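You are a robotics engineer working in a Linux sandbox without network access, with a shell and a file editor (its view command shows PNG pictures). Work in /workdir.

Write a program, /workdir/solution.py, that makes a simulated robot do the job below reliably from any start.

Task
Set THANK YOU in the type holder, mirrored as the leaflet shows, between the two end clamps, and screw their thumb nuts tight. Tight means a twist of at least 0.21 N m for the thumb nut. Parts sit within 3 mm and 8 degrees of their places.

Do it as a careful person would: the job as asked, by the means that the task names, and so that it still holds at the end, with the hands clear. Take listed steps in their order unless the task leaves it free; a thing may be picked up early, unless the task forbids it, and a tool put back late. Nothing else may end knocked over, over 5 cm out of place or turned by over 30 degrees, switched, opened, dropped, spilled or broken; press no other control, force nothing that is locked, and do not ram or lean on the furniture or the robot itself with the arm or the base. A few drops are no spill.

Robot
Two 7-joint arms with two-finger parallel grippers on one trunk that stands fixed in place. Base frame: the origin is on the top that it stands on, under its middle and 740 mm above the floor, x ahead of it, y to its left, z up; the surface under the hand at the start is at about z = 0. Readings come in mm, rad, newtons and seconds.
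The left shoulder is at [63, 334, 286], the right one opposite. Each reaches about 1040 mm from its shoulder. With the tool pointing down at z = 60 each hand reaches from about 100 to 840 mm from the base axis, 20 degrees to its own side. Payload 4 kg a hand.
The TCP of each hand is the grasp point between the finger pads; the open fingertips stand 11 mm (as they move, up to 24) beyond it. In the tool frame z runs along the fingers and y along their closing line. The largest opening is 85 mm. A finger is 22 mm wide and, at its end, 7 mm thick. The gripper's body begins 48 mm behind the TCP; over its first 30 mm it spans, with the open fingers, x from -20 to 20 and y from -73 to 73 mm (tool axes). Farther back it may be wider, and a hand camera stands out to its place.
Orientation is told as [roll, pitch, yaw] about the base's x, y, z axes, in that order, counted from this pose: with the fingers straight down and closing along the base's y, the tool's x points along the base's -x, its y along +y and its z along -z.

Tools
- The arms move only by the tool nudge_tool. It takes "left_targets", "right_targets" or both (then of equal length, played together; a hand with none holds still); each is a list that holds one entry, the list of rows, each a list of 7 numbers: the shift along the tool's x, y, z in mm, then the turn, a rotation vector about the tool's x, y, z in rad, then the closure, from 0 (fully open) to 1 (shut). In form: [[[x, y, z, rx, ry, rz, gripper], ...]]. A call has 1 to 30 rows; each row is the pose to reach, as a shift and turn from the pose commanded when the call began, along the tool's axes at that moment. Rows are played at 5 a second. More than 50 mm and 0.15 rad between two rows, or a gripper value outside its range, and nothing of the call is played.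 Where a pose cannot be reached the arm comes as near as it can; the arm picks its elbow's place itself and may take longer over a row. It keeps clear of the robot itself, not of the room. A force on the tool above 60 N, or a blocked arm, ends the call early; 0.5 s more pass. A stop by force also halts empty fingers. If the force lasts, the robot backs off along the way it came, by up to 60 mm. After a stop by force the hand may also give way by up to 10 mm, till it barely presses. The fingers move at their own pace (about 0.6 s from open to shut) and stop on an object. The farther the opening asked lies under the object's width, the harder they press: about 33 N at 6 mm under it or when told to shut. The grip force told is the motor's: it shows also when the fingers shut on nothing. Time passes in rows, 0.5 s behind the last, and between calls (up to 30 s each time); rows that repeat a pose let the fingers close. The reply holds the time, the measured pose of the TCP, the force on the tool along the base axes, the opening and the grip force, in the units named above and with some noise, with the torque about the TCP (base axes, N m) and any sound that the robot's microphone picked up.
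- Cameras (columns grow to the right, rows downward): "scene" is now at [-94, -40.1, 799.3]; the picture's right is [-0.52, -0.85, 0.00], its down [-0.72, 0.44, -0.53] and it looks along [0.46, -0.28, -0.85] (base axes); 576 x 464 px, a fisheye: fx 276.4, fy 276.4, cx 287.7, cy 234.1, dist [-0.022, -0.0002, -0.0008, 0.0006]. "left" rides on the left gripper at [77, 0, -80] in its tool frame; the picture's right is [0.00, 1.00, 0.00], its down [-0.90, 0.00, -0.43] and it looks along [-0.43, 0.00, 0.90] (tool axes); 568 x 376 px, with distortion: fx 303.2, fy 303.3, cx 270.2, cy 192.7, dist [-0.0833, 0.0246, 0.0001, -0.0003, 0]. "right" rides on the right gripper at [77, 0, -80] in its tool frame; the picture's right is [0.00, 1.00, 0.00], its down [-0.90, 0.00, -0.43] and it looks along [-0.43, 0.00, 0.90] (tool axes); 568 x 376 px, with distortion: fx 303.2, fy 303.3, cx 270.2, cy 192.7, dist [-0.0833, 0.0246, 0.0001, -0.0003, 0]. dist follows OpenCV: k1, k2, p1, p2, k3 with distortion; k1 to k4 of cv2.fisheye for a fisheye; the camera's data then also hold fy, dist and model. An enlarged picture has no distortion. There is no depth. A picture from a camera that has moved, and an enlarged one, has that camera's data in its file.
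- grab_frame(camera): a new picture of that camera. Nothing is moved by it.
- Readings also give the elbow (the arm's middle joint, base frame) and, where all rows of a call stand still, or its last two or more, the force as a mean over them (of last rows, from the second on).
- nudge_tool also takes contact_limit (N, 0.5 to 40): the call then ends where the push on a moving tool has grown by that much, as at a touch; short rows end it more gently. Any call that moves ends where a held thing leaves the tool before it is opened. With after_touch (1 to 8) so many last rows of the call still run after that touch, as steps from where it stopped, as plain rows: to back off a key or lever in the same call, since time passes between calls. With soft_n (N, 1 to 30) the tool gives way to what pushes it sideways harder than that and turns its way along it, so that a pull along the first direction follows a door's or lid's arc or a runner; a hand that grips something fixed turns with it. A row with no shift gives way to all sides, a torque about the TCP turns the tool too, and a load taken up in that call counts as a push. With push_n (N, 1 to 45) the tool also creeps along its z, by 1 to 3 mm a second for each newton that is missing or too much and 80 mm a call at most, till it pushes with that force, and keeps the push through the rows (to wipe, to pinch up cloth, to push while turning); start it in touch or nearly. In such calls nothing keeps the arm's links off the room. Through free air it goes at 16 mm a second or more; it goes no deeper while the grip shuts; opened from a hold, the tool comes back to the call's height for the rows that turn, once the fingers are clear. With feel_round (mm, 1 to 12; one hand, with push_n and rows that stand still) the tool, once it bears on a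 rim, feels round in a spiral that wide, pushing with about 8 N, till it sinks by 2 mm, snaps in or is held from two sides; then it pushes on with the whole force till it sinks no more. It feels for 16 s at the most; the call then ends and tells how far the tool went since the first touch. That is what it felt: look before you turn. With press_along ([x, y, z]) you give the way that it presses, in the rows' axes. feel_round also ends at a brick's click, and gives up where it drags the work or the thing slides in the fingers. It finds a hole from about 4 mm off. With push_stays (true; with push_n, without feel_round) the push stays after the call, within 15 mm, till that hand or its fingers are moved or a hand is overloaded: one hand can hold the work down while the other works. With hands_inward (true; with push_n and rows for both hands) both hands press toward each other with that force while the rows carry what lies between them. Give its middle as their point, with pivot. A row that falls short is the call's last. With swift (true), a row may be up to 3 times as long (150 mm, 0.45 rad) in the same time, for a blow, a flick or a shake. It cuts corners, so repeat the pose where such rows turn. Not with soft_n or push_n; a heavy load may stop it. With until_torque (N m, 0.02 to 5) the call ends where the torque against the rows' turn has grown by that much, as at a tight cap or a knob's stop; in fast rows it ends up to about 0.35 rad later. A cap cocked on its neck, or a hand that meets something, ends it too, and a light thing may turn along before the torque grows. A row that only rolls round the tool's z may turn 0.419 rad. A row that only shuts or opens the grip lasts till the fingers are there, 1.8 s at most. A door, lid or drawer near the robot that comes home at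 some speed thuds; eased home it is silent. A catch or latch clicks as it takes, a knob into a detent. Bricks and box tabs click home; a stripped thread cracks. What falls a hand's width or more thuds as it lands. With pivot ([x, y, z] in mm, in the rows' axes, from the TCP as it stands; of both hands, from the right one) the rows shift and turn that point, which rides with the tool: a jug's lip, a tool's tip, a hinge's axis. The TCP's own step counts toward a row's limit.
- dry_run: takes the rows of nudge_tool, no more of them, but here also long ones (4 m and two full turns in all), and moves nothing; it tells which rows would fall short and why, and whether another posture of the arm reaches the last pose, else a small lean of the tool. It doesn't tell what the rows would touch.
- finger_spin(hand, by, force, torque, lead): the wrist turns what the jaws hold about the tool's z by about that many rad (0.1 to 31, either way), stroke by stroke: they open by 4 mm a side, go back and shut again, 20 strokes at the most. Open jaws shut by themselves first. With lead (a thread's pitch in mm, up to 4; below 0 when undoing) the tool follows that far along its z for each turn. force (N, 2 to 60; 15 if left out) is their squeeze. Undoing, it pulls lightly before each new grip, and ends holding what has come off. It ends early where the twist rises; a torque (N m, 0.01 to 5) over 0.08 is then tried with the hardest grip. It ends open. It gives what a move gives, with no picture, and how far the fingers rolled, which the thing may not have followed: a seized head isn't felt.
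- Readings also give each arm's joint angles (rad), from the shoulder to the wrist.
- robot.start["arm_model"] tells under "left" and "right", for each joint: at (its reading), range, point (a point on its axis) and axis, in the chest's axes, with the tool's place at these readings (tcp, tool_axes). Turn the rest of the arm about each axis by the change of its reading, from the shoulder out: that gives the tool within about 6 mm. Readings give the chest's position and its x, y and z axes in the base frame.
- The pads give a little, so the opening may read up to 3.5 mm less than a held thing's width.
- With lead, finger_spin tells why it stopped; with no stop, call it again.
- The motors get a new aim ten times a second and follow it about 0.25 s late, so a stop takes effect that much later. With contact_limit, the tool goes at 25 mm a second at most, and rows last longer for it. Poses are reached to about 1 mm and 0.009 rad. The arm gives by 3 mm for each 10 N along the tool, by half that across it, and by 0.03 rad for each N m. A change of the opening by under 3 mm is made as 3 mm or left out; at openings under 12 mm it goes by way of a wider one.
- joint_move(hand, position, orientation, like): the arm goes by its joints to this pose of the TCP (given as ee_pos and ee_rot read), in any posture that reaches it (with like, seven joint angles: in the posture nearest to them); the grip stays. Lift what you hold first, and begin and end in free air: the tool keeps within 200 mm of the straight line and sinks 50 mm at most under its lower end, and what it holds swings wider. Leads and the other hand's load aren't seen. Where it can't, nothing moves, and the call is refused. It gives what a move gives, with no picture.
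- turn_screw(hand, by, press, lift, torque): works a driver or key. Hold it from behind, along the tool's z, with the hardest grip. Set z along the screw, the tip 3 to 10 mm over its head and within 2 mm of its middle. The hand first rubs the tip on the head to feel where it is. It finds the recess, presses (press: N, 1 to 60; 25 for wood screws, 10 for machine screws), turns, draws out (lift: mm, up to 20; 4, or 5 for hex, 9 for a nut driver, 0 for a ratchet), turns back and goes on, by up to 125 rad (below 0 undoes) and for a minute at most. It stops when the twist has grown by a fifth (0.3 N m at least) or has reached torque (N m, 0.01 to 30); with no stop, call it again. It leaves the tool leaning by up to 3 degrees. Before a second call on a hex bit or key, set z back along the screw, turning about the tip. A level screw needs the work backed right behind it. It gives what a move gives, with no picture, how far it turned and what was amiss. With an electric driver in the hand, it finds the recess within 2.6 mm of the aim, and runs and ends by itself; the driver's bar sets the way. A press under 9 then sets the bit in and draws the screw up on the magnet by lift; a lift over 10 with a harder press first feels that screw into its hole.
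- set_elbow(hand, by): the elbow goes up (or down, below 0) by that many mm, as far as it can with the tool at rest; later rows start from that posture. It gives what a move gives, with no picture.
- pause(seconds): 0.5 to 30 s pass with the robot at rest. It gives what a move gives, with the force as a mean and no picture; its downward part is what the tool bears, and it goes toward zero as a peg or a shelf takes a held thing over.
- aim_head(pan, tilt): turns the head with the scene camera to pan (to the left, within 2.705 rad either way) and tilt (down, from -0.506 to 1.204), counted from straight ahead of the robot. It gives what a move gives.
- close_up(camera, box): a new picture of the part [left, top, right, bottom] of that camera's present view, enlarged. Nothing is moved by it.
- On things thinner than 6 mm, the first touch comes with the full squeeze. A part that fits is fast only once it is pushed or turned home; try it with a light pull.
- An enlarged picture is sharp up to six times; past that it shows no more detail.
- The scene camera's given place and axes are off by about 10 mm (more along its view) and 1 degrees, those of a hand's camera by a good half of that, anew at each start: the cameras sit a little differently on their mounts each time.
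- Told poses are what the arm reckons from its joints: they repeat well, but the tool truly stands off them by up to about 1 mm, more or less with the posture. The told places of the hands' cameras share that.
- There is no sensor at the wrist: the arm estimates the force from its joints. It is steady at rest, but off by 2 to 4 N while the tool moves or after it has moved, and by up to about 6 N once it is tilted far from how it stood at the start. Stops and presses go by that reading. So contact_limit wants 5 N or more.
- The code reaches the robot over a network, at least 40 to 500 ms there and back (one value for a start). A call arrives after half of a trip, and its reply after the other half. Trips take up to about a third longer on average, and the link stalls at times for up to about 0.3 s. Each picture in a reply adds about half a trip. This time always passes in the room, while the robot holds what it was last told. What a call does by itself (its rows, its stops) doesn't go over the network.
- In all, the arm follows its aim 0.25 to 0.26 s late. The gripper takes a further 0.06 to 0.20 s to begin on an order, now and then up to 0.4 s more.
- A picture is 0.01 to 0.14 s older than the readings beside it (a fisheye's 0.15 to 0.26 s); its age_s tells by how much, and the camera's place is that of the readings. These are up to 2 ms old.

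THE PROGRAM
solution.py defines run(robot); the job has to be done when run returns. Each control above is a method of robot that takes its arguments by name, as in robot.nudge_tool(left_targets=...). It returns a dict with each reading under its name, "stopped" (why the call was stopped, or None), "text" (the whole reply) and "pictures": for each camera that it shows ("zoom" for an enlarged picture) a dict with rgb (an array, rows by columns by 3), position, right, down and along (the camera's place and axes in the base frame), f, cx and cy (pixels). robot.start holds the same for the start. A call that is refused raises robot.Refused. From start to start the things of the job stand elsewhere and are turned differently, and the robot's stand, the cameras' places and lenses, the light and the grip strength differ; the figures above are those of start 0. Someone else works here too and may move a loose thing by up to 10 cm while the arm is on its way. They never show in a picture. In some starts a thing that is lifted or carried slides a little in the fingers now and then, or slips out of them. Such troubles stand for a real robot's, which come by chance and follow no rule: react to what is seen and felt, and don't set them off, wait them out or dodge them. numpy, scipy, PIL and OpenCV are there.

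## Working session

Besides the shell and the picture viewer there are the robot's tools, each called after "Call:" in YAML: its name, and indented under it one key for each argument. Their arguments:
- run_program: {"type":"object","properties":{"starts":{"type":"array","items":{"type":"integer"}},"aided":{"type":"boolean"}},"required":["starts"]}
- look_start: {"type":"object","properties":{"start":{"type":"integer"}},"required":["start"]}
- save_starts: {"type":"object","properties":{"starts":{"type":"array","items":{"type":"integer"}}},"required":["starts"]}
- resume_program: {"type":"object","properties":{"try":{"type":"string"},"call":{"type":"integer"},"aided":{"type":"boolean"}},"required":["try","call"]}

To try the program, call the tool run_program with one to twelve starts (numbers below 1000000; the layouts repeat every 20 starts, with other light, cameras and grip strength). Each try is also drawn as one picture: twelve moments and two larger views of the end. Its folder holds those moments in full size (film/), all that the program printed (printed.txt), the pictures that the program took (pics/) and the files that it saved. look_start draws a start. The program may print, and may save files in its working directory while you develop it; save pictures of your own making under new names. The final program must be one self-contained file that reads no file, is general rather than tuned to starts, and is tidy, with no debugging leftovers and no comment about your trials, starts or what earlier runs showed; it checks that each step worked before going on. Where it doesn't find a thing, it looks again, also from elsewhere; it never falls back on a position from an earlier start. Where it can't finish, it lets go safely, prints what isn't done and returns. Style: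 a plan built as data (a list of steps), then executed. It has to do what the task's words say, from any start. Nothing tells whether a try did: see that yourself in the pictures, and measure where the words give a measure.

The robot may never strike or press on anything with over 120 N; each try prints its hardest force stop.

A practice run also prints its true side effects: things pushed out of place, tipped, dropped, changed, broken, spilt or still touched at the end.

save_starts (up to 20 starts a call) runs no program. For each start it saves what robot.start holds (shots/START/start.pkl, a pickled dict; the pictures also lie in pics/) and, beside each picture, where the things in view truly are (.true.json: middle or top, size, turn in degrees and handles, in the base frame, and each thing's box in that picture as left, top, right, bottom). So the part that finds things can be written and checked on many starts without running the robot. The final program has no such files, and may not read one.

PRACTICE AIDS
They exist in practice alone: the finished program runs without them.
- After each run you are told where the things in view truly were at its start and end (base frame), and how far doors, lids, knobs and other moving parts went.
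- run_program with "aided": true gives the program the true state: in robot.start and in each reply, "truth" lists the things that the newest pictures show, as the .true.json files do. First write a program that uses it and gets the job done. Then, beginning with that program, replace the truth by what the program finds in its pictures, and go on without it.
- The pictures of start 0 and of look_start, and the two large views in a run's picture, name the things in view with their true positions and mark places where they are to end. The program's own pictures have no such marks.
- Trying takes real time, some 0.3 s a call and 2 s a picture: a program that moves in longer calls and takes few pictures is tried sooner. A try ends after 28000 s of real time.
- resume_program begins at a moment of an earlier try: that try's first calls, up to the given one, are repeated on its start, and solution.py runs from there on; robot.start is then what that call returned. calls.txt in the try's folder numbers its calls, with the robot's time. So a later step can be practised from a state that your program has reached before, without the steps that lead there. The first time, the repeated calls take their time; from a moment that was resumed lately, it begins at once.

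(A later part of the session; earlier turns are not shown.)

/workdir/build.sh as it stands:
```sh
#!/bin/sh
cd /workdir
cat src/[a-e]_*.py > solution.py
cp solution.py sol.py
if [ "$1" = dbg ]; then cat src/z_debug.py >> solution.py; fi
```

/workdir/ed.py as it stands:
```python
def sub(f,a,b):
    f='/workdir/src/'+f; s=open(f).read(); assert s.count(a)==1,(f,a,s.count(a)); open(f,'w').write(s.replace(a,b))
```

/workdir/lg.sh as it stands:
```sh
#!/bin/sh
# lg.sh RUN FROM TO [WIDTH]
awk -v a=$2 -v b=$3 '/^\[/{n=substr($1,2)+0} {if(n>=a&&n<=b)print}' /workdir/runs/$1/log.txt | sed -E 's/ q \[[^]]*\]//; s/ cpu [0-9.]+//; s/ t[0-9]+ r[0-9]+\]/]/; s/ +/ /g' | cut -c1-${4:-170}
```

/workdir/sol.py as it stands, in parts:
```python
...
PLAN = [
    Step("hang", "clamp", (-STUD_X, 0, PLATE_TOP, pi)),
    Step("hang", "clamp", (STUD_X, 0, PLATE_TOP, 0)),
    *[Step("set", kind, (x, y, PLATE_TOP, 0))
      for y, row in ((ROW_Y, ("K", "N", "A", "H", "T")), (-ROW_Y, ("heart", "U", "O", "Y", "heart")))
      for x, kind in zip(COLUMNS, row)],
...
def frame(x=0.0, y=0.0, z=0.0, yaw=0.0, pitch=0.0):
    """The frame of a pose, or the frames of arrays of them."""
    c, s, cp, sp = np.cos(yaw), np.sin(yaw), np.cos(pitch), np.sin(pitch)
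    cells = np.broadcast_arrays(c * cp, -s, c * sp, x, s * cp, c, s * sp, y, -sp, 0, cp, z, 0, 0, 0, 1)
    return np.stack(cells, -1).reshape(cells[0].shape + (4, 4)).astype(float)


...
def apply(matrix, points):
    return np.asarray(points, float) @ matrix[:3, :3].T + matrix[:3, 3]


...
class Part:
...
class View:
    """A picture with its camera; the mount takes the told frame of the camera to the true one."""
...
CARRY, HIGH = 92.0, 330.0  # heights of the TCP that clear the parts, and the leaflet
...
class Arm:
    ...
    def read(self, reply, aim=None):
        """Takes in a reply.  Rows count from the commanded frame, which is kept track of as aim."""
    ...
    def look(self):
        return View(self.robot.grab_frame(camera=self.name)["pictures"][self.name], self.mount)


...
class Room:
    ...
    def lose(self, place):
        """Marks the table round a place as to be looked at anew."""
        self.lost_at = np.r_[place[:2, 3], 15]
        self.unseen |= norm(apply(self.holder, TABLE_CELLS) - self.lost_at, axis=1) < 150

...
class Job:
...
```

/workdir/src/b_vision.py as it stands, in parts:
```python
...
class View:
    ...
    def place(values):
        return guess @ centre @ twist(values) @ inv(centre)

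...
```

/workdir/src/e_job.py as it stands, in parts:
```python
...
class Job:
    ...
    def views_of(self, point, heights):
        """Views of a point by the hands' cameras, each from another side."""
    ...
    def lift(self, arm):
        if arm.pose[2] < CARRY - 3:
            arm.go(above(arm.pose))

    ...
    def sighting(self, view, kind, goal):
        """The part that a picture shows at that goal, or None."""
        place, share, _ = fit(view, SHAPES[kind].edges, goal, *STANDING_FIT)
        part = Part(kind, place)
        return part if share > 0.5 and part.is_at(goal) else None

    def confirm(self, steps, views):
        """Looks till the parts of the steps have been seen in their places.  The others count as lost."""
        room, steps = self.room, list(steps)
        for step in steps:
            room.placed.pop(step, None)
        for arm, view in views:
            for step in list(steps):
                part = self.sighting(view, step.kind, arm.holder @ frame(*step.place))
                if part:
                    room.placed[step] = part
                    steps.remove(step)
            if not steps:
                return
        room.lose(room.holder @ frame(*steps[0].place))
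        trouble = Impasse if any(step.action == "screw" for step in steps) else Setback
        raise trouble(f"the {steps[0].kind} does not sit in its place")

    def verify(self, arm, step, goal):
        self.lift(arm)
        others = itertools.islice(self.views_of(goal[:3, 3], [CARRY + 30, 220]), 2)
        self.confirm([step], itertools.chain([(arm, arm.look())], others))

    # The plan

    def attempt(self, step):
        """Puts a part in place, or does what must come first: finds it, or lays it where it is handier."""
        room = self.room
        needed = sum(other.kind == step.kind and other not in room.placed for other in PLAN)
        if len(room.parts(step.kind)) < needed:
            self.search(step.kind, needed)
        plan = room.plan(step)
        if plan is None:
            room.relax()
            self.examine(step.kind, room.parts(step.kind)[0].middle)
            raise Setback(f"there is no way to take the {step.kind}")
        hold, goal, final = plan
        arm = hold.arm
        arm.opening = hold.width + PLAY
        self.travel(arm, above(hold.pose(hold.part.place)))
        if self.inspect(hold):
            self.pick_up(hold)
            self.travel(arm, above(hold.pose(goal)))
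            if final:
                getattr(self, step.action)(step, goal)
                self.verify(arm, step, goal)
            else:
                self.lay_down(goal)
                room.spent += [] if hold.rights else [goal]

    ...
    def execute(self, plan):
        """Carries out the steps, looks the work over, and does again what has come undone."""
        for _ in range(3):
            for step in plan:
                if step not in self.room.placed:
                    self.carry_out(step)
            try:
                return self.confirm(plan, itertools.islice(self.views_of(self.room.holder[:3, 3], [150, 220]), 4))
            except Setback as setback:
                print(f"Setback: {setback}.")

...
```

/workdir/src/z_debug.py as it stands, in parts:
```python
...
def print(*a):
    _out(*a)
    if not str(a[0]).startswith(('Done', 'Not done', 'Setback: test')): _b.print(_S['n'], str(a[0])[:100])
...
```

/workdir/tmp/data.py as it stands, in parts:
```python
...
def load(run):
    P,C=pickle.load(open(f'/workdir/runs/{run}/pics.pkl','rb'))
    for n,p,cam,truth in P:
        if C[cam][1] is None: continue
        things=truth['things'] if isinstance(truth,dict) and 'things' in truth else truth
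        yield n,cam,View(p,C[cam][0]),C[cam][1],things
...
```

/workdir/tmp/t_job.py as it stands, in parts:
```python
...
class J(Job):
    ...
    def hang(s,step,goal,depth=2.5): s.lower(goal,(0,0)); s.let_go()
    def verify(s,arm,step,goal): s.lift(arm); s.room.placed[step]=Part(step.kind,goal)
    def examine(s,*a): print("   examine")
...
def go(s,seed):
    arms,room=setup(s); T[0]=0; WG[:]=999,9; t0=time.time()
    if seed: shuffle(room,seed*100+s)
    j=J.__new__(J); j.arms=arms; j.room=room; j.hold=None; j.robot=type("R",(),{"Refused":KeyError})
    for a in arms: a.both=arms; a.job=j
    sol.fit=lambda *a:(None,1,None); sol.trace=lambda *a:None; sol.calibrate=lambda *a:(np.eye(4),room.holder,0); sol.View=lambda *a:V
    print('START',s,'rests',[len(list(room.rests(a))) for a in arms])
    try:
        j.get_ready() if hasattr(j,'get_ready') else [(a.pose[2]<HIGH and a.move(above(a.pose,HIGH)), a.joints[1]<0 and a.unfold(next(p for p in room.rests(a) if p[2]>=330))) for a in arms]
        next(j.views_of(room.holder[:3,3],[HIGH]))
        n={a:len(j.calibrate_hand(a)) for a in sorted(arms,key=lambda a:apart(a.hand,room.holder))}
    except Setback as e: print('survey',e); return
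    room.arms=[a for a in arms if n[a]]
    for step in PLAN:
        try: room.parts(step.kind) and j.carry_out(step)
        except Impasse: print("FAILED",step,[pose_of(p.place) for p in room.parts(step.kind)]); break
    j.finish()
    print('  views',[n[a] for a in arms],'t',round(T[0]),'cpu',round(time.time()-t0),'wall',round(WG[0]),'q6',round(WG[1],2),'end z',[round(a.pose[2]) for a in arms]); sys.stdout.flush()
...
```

View /workdir/tmp/m.png

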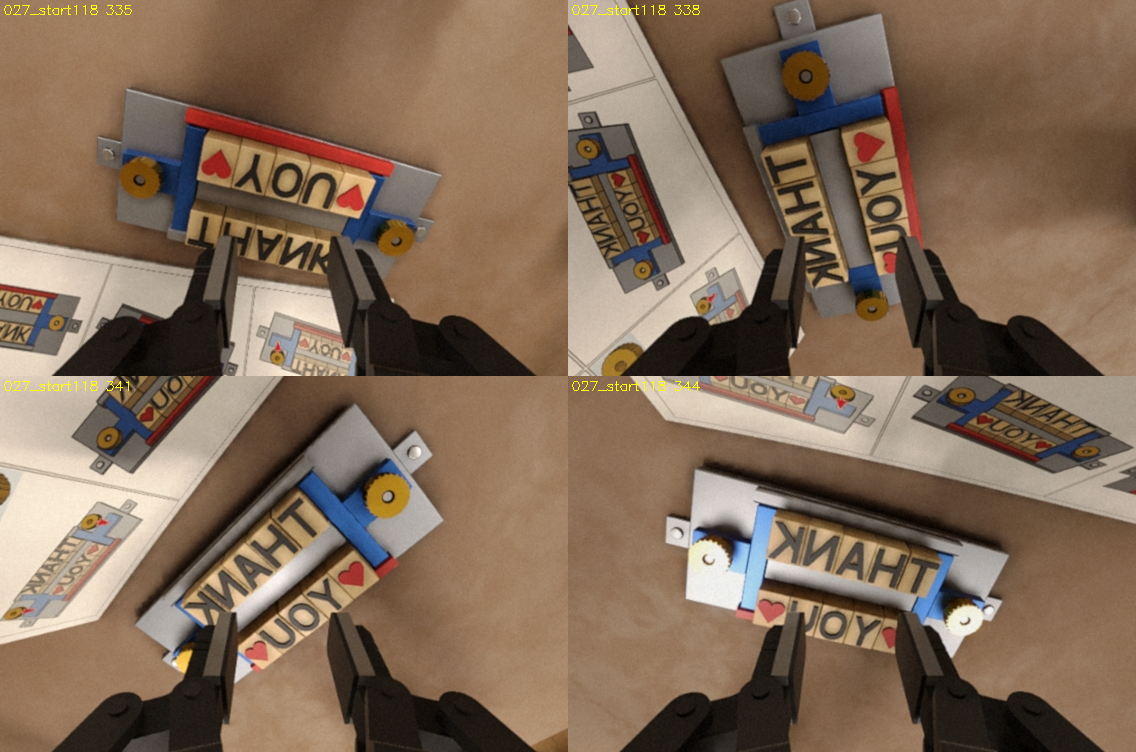

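```bash
cd /workdir; python3 - <<'E'
from ed import sub
s=open('src/e_job.py').read()
a=s.index('    def confirm(self, steps, views):'); b=s.index('    # The plan')
s=s[:a]+'''    def closer_views(self, steps):
        """Views from up to three sides of each step's place, for as long as its part has not been seen there."""
        for step in steps:
            views = self.views_of(apply(self.room.holder, step.place[:3]), [CARRY + 30, 220])
            for _ in range(3):
                if step not in self.room.placed:
                    yield from itertools.islice(views, 1)

    def confirm(self, steps, first_views):
        """Looks till the parts of the steps have been seen in their places.  The others count as lost."""
        room = self.room
        for step in steps:
            room.placed.pop(step, None)
        for arm, view in itertools.chain(first_views, self.closer_views(steps)):
            for step in steps:
                part = step not in room.placed and self.sighting(view, step.kind, arm.holder @ frame(*step.place))
                if part:
                    room.placed[step] = part
        for step in steps:
            if step not in room.placed:
                room.lose(room.holder @ frame(*step.place))
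                raise (Impasse if step.action == "screw" else Setback)(f"the {step.kind} does not sit in its place")

    def verify(self, arm, step):
        self.lift(arm)
        self.confirm([step], [(arm, arm.look())])

'''+s[b:]
open('src/e_job.py','w').write(s)
sub('e_job.py','self.verify(arm, step, goal)','self.verify(arm, step)')
sub('e_job.py','''        """Carries out the steps, looks the work over, and does again what has come undone."""
''','''        """Carries out the steps, looks the work over, and does again what has come undone."""
        on_top = [step for step in plan if step.action != "hang"]  # the clamps end up hidden under the nuts
''')
sub('e_job.py','self.confirm(plan, itertools.islice(self.views_of(self.room.holder[:3, 3], [150, 220]), 4))','self.confirm(on_top, itertools.islice(self.views_of(self.room.holder[:3, 3], [150, 220]), 1))')
t=open('tmp/t_job.py').read().replace("def verify(s,arm,step,goal): s.lift(arm); s.room.placed[step]=Part(step.kind,goal)","def verify(s,arm,step): s.lift(arm); s.room.placed[step]=Part(step.kind,arm.holder@frame(*step.place))").replace("sol.trace=lambda","sol.fit_holder=sol.fit; sol.trace=lambda")
open('tmp/t_job.py','w').write(t)
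E
grep -n "verify" tmp/t_tip3.py; f() { ./lg.sh $1 $2 $3 200 | grep -v "blobs" | cut -c1-200; echo; }; f 027_start113 74 84; f 027_start116 101 110;  f 027_start151 92 101; f 027_start148 322 356
```

```text
[74] nudge l 8 [128.5, 8.1, 91.4] [0.002, 0.005, -2.513] F [1.2, 1.1, 0.1] w 67.3 2.3 
[75] notice clamp[128, 17, 126] nut[224, -40, -45] | A H K N O T U Y clamp heart heart nut nut unseen 318
[75] fit share 0.99 n 106 d [ 0.2 1.36 -0.06 0.01 -0.03 -3.29] at [126.88 16.21 -0. 2.14]
[76] nudge l 19 {'contact_limit': 14} [132.6, 7.5, 22.4] [0.005, 0.0, -2.567] F [-0.2, 0.3, -0.3] w 67.3 4.9 
[77] nudge l 1 [132.5, 8.1, 24.0] [-0.002, 0.0, -2.569] F [-0.5, 3.3, 5.1] w 0.0 2.3 
[78] nudge l 1 [132.8, 7.8, 24.0] [0.002, 0.0, -2.569] F [-1.6, 1.9, -1.1] w 67.3 1.6 
Setback: the fingers did not get hold of the clamp.
[79] nudge l 2 [132.9, 7.5, 91.3] [0.004, -0.002, -2.567] F [-1.1, 2.2, 0.3] w 67.3 1.0 
[79] SEARCH clamp 1
[81] nudge l 4 [185.1, 49.7, 219.4] [0.006, -0.005, -2.616] F [-0.8, 1.5, -2.2] w 67.3 1.3 
[82] notice O[294, -73, 54] nut[225, -40, -45] clamp[72, -46, 117] | A H K N O T U Y clamp heart heart nut nut unseen 290
[82] plan hang the clamp at x 100, y 0: left RELOC pick [ 74.38 -50.28 27.72 2.04 -0.2 ] put [270.64 54.61 28.16 1.51 -0.2 ]
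[84] nudge l 12 [79.7, -62.1, 91.3] [0.002, -0.204, 2.042] F [0.4, 1.3, 0.5] w 36.4 3.1 

[102] nudge r 15 [236.2, -498.6, 92.7] [-0.003, 0.297, -1.571] F [-1.0, -2.5, -0.1] w 33.1 3.1 
[103] notice K[240, -474, 0] | A H K N O T U Y heart heart nut nut unseen 294
[103] fit share 0.96 n 120 d [ 0.01 -0.56 0.01 -0.01 -0. -4.17] at [ 240.37 -474.12 -1.26 -0.07]
[104] nudge r 15 {'contact_limit': 14} [239.8, -480.3, 38.8] [-0.004, 0.295, -1.64] F [-1.0, 0.2, 0.7] w 33.1 3.2 
[105] nudge r 1 [239.9, -481.1, 38.6] [-0.004, 0.293, -1.646] F [-1.2, -0.5, -0.1] w 0.0 2.0 
[106] nudge r 1 [239.9, -481.2, 38.6] [-0.004, 0.293, -1.646] F [-1.2, -0.3, 0.0] w 33.9 0.9 
Setback: the fingers did not get hold of the K.
[107] nudge r 2 [238.5, -496.7, 92.6] [-0.002, 0.291, -1.646] F [0.0, -1.2, -2.1] w 33.9 1.0 
[107] SEARCH K 1
[109] nudge r 18 [342.9, -533.8, 330.7] [-0.002, 0.004, 2.618] F [-0.9, -0.3, -0.6] w 33.9 4.2 
[110] notice A[301, -379, 90] K[212, -545, 0] | A H K N O T U Y heart heart nut nut unseen 270
[110] plan set the K at x -49, y 28: right final pick [ 211.75 -544.74 35.34 3.14 -0. ] put [179.36 -35.24 48.99 2.36 -0. ]

[92] nudge l 20 [299.5, -236.9, 145.8] [0.004, -0.11, -2.979] F [-1.4, 0.4, 2.0] w 33.6 5.4 
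[94] nudge l 4 [166.9, -341.6, 92.0] [0.0, -0.101, -2.669] F [0.1, -0.1, 1.3] w 33.6 1.5 
[95] notice T[167, -293, -54] K[161, -344, -63] | A H K N O T U heart heart nut nut unseen 297
[95] fit share 0.97 n 118 d [-0.12 -2.38 -0.01 -0. 0.01 -3.39] at [ 159.01 -344.6 0.11 -1.16]
[96] nudge l 15 {'contact_limit': 14} [164.4, -342.8, 64.1] [0.0, -0.101, -2.725] F [0.5, -0.3, 0.4] w 33.6 2.7 ["left hand out of reach, approached as far as the arm can: row 9 (row 9: the arm would 
[97] nudge l 1 [163.0, -343.1, 63.5] [0.0, -0.101, -2.725] F [0.0, -0.8, 1.0] w 33.6 1.2 
Setback: the fingers did not get hold of the K.
[98] nudge l 1 [167.4, -341.2, 103.3] [0.0, -0.101, -2.725] F [0.5, -2.0, 0.4] w 33.6 0.8 
[98] SEARCH K 1
[100] nudge l 3 [216.6, -311.3, 219.3] [0.0, 0.003, -2.621] F [2.0, -0.5, 1.2] w 33.6 1.7 
[101] notice heart[211, -138, -162] T[167, -292, -54] U[248, -537, -36] K[160, -345, -63] A[305, -510, 108] | A H K N O T U heart heart nut nut unseen 269
[101] plan set the K at x -49, y 28: left RELOC pick [ 163.89 -342.49 39.05 3.61 -0.2 ] put [ 136.62 -186.53 39.04 3.87 -0.2 ]

[323] nudge r 8 [212.2, 156.7, 92.9] [0.0, 0.007, 0.161] F [0.3, 1.2, -2.0] w 42.1 2.5 
[324] set_e r 0 {'by': 300} [212.8, 156.1, 93.3] [0.003, 0.005, 0.157] F [1.4, 0.7, -1.2] w 42.1 2.8 ['right hand out of reach, approached as far as the arm can: row 1']
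[325] notice heart[217, 152, 9] | heart nut unseen 121
[325] fit share 0.98 n 60 d [-0.5 0.51 0.01 -0. 0.03 -0.99] at [216.83 152.45 0.04 0.14]
[326] nudge r 15 {'contact_limit': 14} [216.7, 152.0, 37.4] [0.006, 0.0, 0.14] F [-0.2, 0.8, -0.2] w 42.1 5.1 
[327] nudge r 1 [216.8, 152.1, 37.8] [0.007, 0.0, 0.139] F [-0.2, 0.8, 0.0] w 0.0 1.6 
[328] nudge r 1 [216.7, 152.1, 37.7] [0.007, 0.0, 0.139] F [-0.1, 0.8, -0.1] w 42.1 1.4 
Setback: the fingers did not get hold of the heart.
[329] nudge r 2 [216.6, 152.2, 92.1] [-0.004, -0.004, 0.139] F [0.9, 1.7, -2.1] w 42.1 1.7 
[329] SEARCH heart 1
[331] nudge r 20 [426.9, -487.2, 143.2] [0.002, -0.054, -1.92] F [-1.0, 0.4, -0.7] w 42.1 4.7 
[333] nudge r 7 [357.6, -680.1, 329.8] [0.0, 0.0, -2.513] F [0.8, 0.3, -1.1] w 42.1 3.5 
[335] nudge l 3 [319.9, 92.3, 329.8] [0.002, -0.002, 2.617] F [-0.7, 1.4, 2.5] w 42.1 2.0 
[336] fit share 0.82 n 65 d [-0.14 2.05 -0. 0.01 0. -0.02] at [ 309.86 -115.38 0.04 -0.78]
[336] notice heart[124, 163, 9] nut[-3, 249, -45] | heart nut unseen 132
[336] plan set the heart at x 48, y -28: right final pick [123.59 162.89 36.56 3.3 0. ] put [ 278.96 -143.58 48.8 2.36 0. ]
[338] nudge l 12 [-74.0, -110.5, 330.5] [-0.003, 0.003, 1.491] F [-1.4, 1.5, 3.9] w 42.1 3.7 
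[340] nudge r 20 [272.7, 85.5, 131.2] [-0.002, -0.053, -2.885] F [0.3, 1.3, -0.7] w 42.1 5.2 
[342] nudge r 4 [123.4, 162.6, 91.9] [0.002, 0.004, -2.984] F [0.1, -0.6, -1.9] w 42.1 1.6 
[343] notice heart[125, 163, 9] | heart nut unseen 127
[343] fit share 0.98 n 59 d [-0.64 0.15 0. -0. 0.01 2.04] at [124.82 163.4 -0. 0.19]
[344] nudge r 15 {'contact_limit': 14} [125.1, 163.6, 37.1] [0.0, -0.002, -2.948] F [0.4, 0.3, -1.6] w 42.1 3.5 
[345] nudge r 1 [125.0, 163.8, 37.6] [0.0, 0.0, -2.948] F [0.5, 0.3, -1.5] w 32.0 1.9 
[346] nudge r 2 [124.4, 163.6, 91.7] [0.0, 0.0, -2.948] F [0.2, 0.7, -1.5] w 32.0 2.4 
[348] nudge r 10 [277.6, -143.7, 91.7] [0.002, -0.001, 2.356] F [-0.5, 1.6, -1.1] w 32.0 4.0 
[349] fit share 0.18 n 21 d [ 0.71 1.22 0.41 0.11 -0.31 0.21] at [ 278.89 -143.36 55.3 -0.78]
Setback: the heart does not sit in the fingers as it should.
[351] nudge r 5 [426.5, -265.4, 91.7] [0.0, 0.002, 2.552] F [0.5, 0.9, -1.3] w 32.0 3.7 
[352] notice nut[451, -229, -45] | nut nut unseen 127
Setback: the spot on the table is taken.
[354] nudge r 2 [384.8, -309.1, 91.2] [0.002, 0.002, 2.552] F [0.4, 1.9, -1.7] w 32.0 2.7 
[355] notice nut[450, -230, -45] | nut nut unseen 127
[356] nudge r 15 {'contact_limit': 14} [385.5, -308.9, 44.5] [0.002, 0.002, 2.552] F [0.0, 0.7, -1.8] w 32.0 5.9 ["stopped in row 15 (right hand): the force on the tool changed by as much as was asked
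[356] lower ((0, 25), (0, -1)) -> 7.7 part [ 0.42 -0.08 7.69 -0.14 -0.1 -0.23]
```

```bash
cd /workdir; f() { awk -v a=$2 -v b=$3 '/^\[/{n=substr($1,2)+0} {if(n>=a&&n<=b)print}' runs/$1/log.txt | sed -E 's/ +/ /g; s/ F \[[^]]*\]//' | grep -v blobs | cut -c1-230; echo; }; f 027_start113 219 240; f 027_start116 272 286; f 027_start149 132 146
```

```text
[219 t323 r572] fit share 0.73 n 59 d [ 0.3 -0.61 -0.02 0. -0.07 -0.07] at [ 353.67 -218.84 11.98 -0.79] cpu 0.0
[220 t324 r573] nudge r 2 {'contact_limit': 14} [351.5, -216.3, 48.9] [0.002, -0.003, -0.78] w 32.0 q [ 0.32 0.51 -0.06 2.28 0.09 0.35 1.9 ] 1.6 
[220 t324 r573] lower ((0, 0.5),) -> 0.1 part [ 0.17 0.06 0.08 0.02 -0.06 -0.01] cpu 0.0
[221 t325 r575] nudge r 1 [351.4, -216.3, 48.8] [0.002, -0.003, -0.78] w 42.2 q [ 0.32 0.51 -0.06 2.28 0.09 0.35 1.9 ] 1.2 
[222 t326 r576] nudge r 1 [351.4, -216.5, 91.7] [0.004, -0.003, -0.78] w 42.2 q [ 0.29 0.39 -0.09 2.24 0.08 0.51 1.91] 0.9 
[223 t326 r576] fit share 0.82 n 56 d [-0.05 0.11 0.01 -0. 0.03 -0.58] at [ 351.85 -216.35 12. -0.8 ] cpu 0.0
Done: set the heart at x -49, y -28.
[223 t326 r577] plan set the U at x -25, y -28: NONE cpu 0.3
[223 t326 r577] EXAMINE U [ 682.01 -307.51 14.32]
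[225 t328 r580] nudge r 8 [624.6, -274.1, 219.6] [0.0, 0.006, -0.526] w 42.2 q [ 0.04 0.69 -0.11 1.15 0.07 1.31 2.47] 2.2 
[226 t328 r582] notice U[682, -310, -54] | O U Y heart nut nut unseen 150 cpu 1.1
[228 t332 r586] nudge r 8 [682.0, -241.0, 219.4] [0.0, 0.0, -1.576] w 42.2 q [ 0.18 0.85 0.11 0.84 -0.08 1.46 1.47] 2.5 
[229 t332 r590] notice U[683, -310, -54] | O U Y heart nut nut unseen 142 cpu 1.4
Setback: there is no way to take the U.
[229 t332 r590] plan set the U at x -25, y -28: right final pick [ 682.71 -309.62 36.82 5.34 -0. ] put [ 368.9 -233.58 48.81 5.5 -0. ] cpu 0.0
[231 t335 r593] nudge r 5 [683.1, -310.3, 91.3] [0.002, -0.002, -0.942] w 42.2 q [ 0.02 0.94 -0.02 1.08 0.02 1.12 2.16] 1.7 
[232 t335 r594] notice U[683, -309, -54] nut[731, -458, -45] | O U Y heart nut nut unseen 141 cpu 0.5
[232 t335 r594] fit share 0.96 n 116 d [ 0.57 -1.42 -0.02 0. 0.11 -1.16] at [ 682.25 -309.87 -0. -0.96] cpu 0.0
[233 t339 r598] nudge r 15 {'contact_limit': 14} [682.5, -309.7, 36.2] [0.002, -0.002, -0.96] w 42.2 q [ 0.02 1. -0.02 1.12 0.02 1.01 2.14] 3.5 
[234 t340 r599] nudge r 1 [682.5, -309.9, 37.1] [0.002, -0.002, -0.96] w 32.0 q [ 0.02 1. -0.02 1.12 0.02 1.02 2.14] 1.5 
[235 t341 r601] nudge r 2 [681.5, -309.9, 91.9] [0.0, -0.002, -0.96] w 32.0 q [ 0.02 0.93 -0.03 1.08 0.03 1.13 2.13] 1.8 
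[237 t344 r605] nudge r 8 [368.8, -232.4, 93.0] [-0.003, -0.002, -0.791] w 32.0 q [ 0.25 0.41 -0.07 2.2 0.06 0.54 1.99] 3.2 
[238 t344 r606] fit share 0.86 n 101 d [ 0.04 -0.15 -0.72 -0.08 0.26 0.11] at [ 368.7 -232.66 55.48 -0.79] cpu 0.0
[239 t347 r610] nudge r 14 {'contact_limit': 14} [371.1, -235.4, 49.1] [0.0, -0.005, -0.79] w 32.0 q [ 0.25 0.52 -0.05 2.24 0.09 0.37 1.97] 4.2 
[239 t347 r610] lower ((3, 35), (3, 13.0), (3, 13.0), (3, -2.5)) -> -0.4 part [ 3.06 0.14 -0.43 -0.07 -0.01 -0.1 ] cpu 0.0
[240 t347 r611] fit share 0.84 n 101 d [ 0.02 0.39 -0.03 0.01 0. 0.11] at [ 371.21 -235.13 11.97 -0.79] cpu 0.0

[272 t392 r666] nudge l 14 {'contact_limit': 14} [192.5, -128.4, 48.7] [0.002, 0.0, -0.785] w 31.9 q [ 1.19 0.73 -0.15 1.73 0.15 0.69 2.51] 5.3 
[272 t392 r666] lower ((3, 35), (3, 13.0), (3, 13.0), (3, -2.5)) -> 0.7 part [ 3.44 -0.15 0.72 0.18 -0.11 0.12] cpu 0.0
[273 t392 r667] fit share 0.76 n 87 d [-0.16 0.15 -0.01 0.01 -0.05 0.04] at [ 191.57 -127.01 11.99 -0.79] cpu 0.0
[274 t393 r669] nudge l 2 {'contact_limit': 14} [190.3, -126.2, 48.9] [0.0, -0.002, -0.785] w 31.9 q [ 1.2 0.73 -0.15 1.74 0.16 0.68 2.5 ] 1.4 
[274 t393 r669] lower ((0, 0.5),) -> 0.2 part [ 0.85 -0.13 0.23 -0.16 -0.21 0.16] cpu 0.0
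[275 t394 r670] nudge l 1 [189.6, -125.7, 48.2] [0.0, -0.002, -0.785] w 41.5 q [ 1.2 0.73 -0.15 1.74 0.16 0.68 2.5 ] 1.2 
[276 t395 r672] nudge l 1 [189.3, -125.6, 91.5] [0.0, -0.005, -0.785] w 41.5 q [ 1.18 0.65 -0.17 1.72 0.15 0.79 2.5 ] 1.8 
[277 t395 r673] fit share 0.93 n 94 d [ 0.19 -0.33 0. 0. -0.03 0.01] at [ 188.76 -124.58 11.96 -0.79] cpu 0.0
Done: set the Y at x 24, y -28.
[277 t395 r673] plan set the heart at x 48, y -28: left final pick [ 160.19 -238.13 36.63 1.41 -0. ] put [ 205.91 -141.43 48.75 -0.79 0. ] cpu 0.2
[278 t395 r676] dry left hand would fall short: row 15, 16 (row 15: the arm would meet the other arm; short by 5.0 mm and 0.017 rad; no clear posture reaches the last pose from here; it does with the tool turned by [-0.209, -0.157
[279 t397 r677] set_e l 0 {'by': 300} [189.4, -125.8, 91.4] [0.0, -0.002, -0.786] w 41.5 q [ 1.18 0.65 -0.17 1.71 0.15 0.79 2.5 ] 1.0 ['left hand out of reach, approached as far as the arm can: row 1']
[280 t397 r678] dry left hand would fall short: row 15, 16 (row 15: the arm would meet the other arm; short by 5.0 mm and 0.017 rad; no clear posture reaches the last pose from here; it does with the tool turned by [-0.209, -0.157
Setback: the left arm cannot go the way that was planned.
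[280 t397 r678] plan set the heart at x 48, y -28: left final pick [ 160.19 -238.13 36.63 4.55 0. ] put [ 205.91 -141.43 48.75 2.35 -0. ] cpu 0.1
[282 t403 r686] nudge l 20 [176.9, -183.3, 90.7] [0.003, -0.005, 1.951] w 41.5 q [ 1.68 0.79 0.58 1.53 -0.49 0.98 0.24] 4.6 
[284 t406 r689] nudge l 11 [168.0, -215.3, 91.0] [0.0, 0.003, -2.827] w 41.5 q [ 1.81 0.91 0.84 1.42 -0.71 1.13 -1.18] 2.6 
[285 t407 r690] set_e l 0 {'by': 300} [167.9, -215.5, 91.9] [0.002, 0.003, -2.829] w 41.5 q [ 1.58 0.81 0.38 1.41 -0.32 0.99 -1.45] 1.5 ['left hand out of reach, approached as far as the arm can: row 1']

[132 t230 r415] nudge r 11 [269.3, 220.8, 90.5] [0.007, 0.0, 2.672] w 33.5 q [ 1.31 0.87 0.21 1.24 -0.18 1.06 -1.55] 2.6 
[133 t230 r417] fit share 0.97 n 72 d [-0.57 0.43 0. 0.01 0.02 2.28] at [281.66 95.2 -0.3 -0.74] cpu 0.0
[133 t230 r417] notice N[271, 222, 63] nut[282, 94, -45] | A H N O T U Y heart heart nut nut unseen 278 cpu 0.6
[133 t230 r417] fit share 0.98 n 137 d [-0.16 -0.15 0.03 -0. 0. -2.83] at [271.03 221.55 -0.37 1.05] cpu 0.0
[134 t235 r420] nudge r 15 {'contact_limit': 14} [270.2, 221.6, 35.2] [0.005, 0.001, 2.623] w 33.5 q [ 1.26 0.94 0.11 1.27 -0.11 0.94 -1.65] 3.1 
[135 t236 r422] nudge r 1 [270.2, 221.7, 35.6] [0.004, 0.001, 2.623] w 24.0 q [ 1.26 0.94 0.11 1.27 -0.11 0.94 -1.65] 1.8 
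[136 t238 r423] nudge r 2 [270.9, 220.7, 91.5] [0.0, -0.003, 2.621] w 24.0 q [ 1.26 0.86 0.11 1.25 -0.1 1.04 -1.65] 1.1 
[137 t238 r426] dry left hand would fall short: row 2, 3, 4, 5, 6, 7, 8, 9, 10, 11, 12, 13, 14 (row 2: the arm would meet the other arm; short by 11.0 mm and 0.017 rad; another posture of the arm reaches the last pose)
[138 t240 r427] set_e l 0 {'by': 300} [86.4, 85.7, 134.7] [-0.005, -0.003, 1.99] w 85.2 q [ 1.48 0.16 0.02 2.37 0. 0.62 -0.3 ] 1.1 ['left hand out of reach, approached as far as the arm can: row 1']
[139 t240 r428] dry left hand would fall short: row 2, 3, 4, 5, 6, 7, 8, 9, 10, 11, 12, 13 (row 2: the arm would meet the other arm; short by 11.0 mm and 0.017 rad; another posture of the arm reaches the last pose)
Setback: the left arm cannot go the way that was planned.
[141 t244 r436] nudge l 1 [55.9, 85.2, 134.6] [-0.003, 0.0, 1.862] w 85.2 q [ 1.55 0.16 -0.04 2.38 0.02 0.61 -0.33] 1.2 
[143 t246 r438] nudge r 4 [200.8, 58.4, 90.9] [-0.002, 0.002, 2.564] w 24.0 q [ 1.31 0.54 0.13 1.93 -0.1 0.68 -1.7 ] 2.3 
[144 t246 r442] notice nut[281, 94, -45] O[212, -78, 36] | A H O T U Y heart heart nut nut unseen 275 cpu 0.6
[145 t251 r448] nudge r 15 {'contact_limit': 14} [200.2, 58.5, 35.9] [0.0, 0.002, 2.555] w 24.0 q [ 1.3 0.66 0.11 1.97 -0.13 0.52 -1.68] 5.2 
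[145 t251 r448] lower ((0, 25), (0, -1)) -> -1.0 part [-0.5 0.35 -0.97 -0.11 0.01 -0.15] cpu 0.0
[146 t252 r450] nudge r 1 [201.1, 58.5, 35.6] [0.0, 0.002, 2.555] w 33.5 q [ 1.3 0.66 0.11 1.97 -0.13 0.52 -1.68] 2.5 
```

```bash
cd /workdir; export OMP_NUM_THREADS=1; ./build.sh; timeout 200 python3 -u tmp/t_job.py 0 12 18 2>&1 | tail; python3 - <<'E'
import sys,pickle; sys.path.insert(0,'/workdir')
from sol import *
P,C=pickle.load(open('runs/027_start118/pics.pkl','rb'))
pics={p[0]:p for p in P}
class A: pass
arm=A(); arm.holder=C['right'][1]
job=Job.__new__(Job); job.room=A(); job.room.placed={s:1 for s in PLAN}; job.room.holder=arm.holder; job.room.lose=lambda p:None
used=[]
def views_of(p,h):
    for n in (338,341,344): used.append(n); yield arm,View(pics[n][1],C['right'][0])
job.views_of=views_of
job.confirm([s for s in PLAN if s.action!='hang'],[(arm,View(pics[335][1],C['right'][0]))]); print(len(job.room.placed),used)
job.confirm([s for s in PLAN if s.action!='hang'],[]); print(len(job.room.placed),used)
try: job.confirm(PLAN[:1],[])
except Setback as e: print(e,len(job.room.placed),used)
E
./build.sh dbg
```

```text
START 12 rests [74, 29]
  views [6, 6] t 418 cpu 11 wall 158 q6 0.26 end z [330, 330]
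START 18 rests [21, 74]
  views [6, 6] t 391 cpu 13 wall 123 q6 0.23 end z [330, 330]
14 []
14 [338]
the clamp does not sit in its place 13 [338, 338, 341, 344]
```

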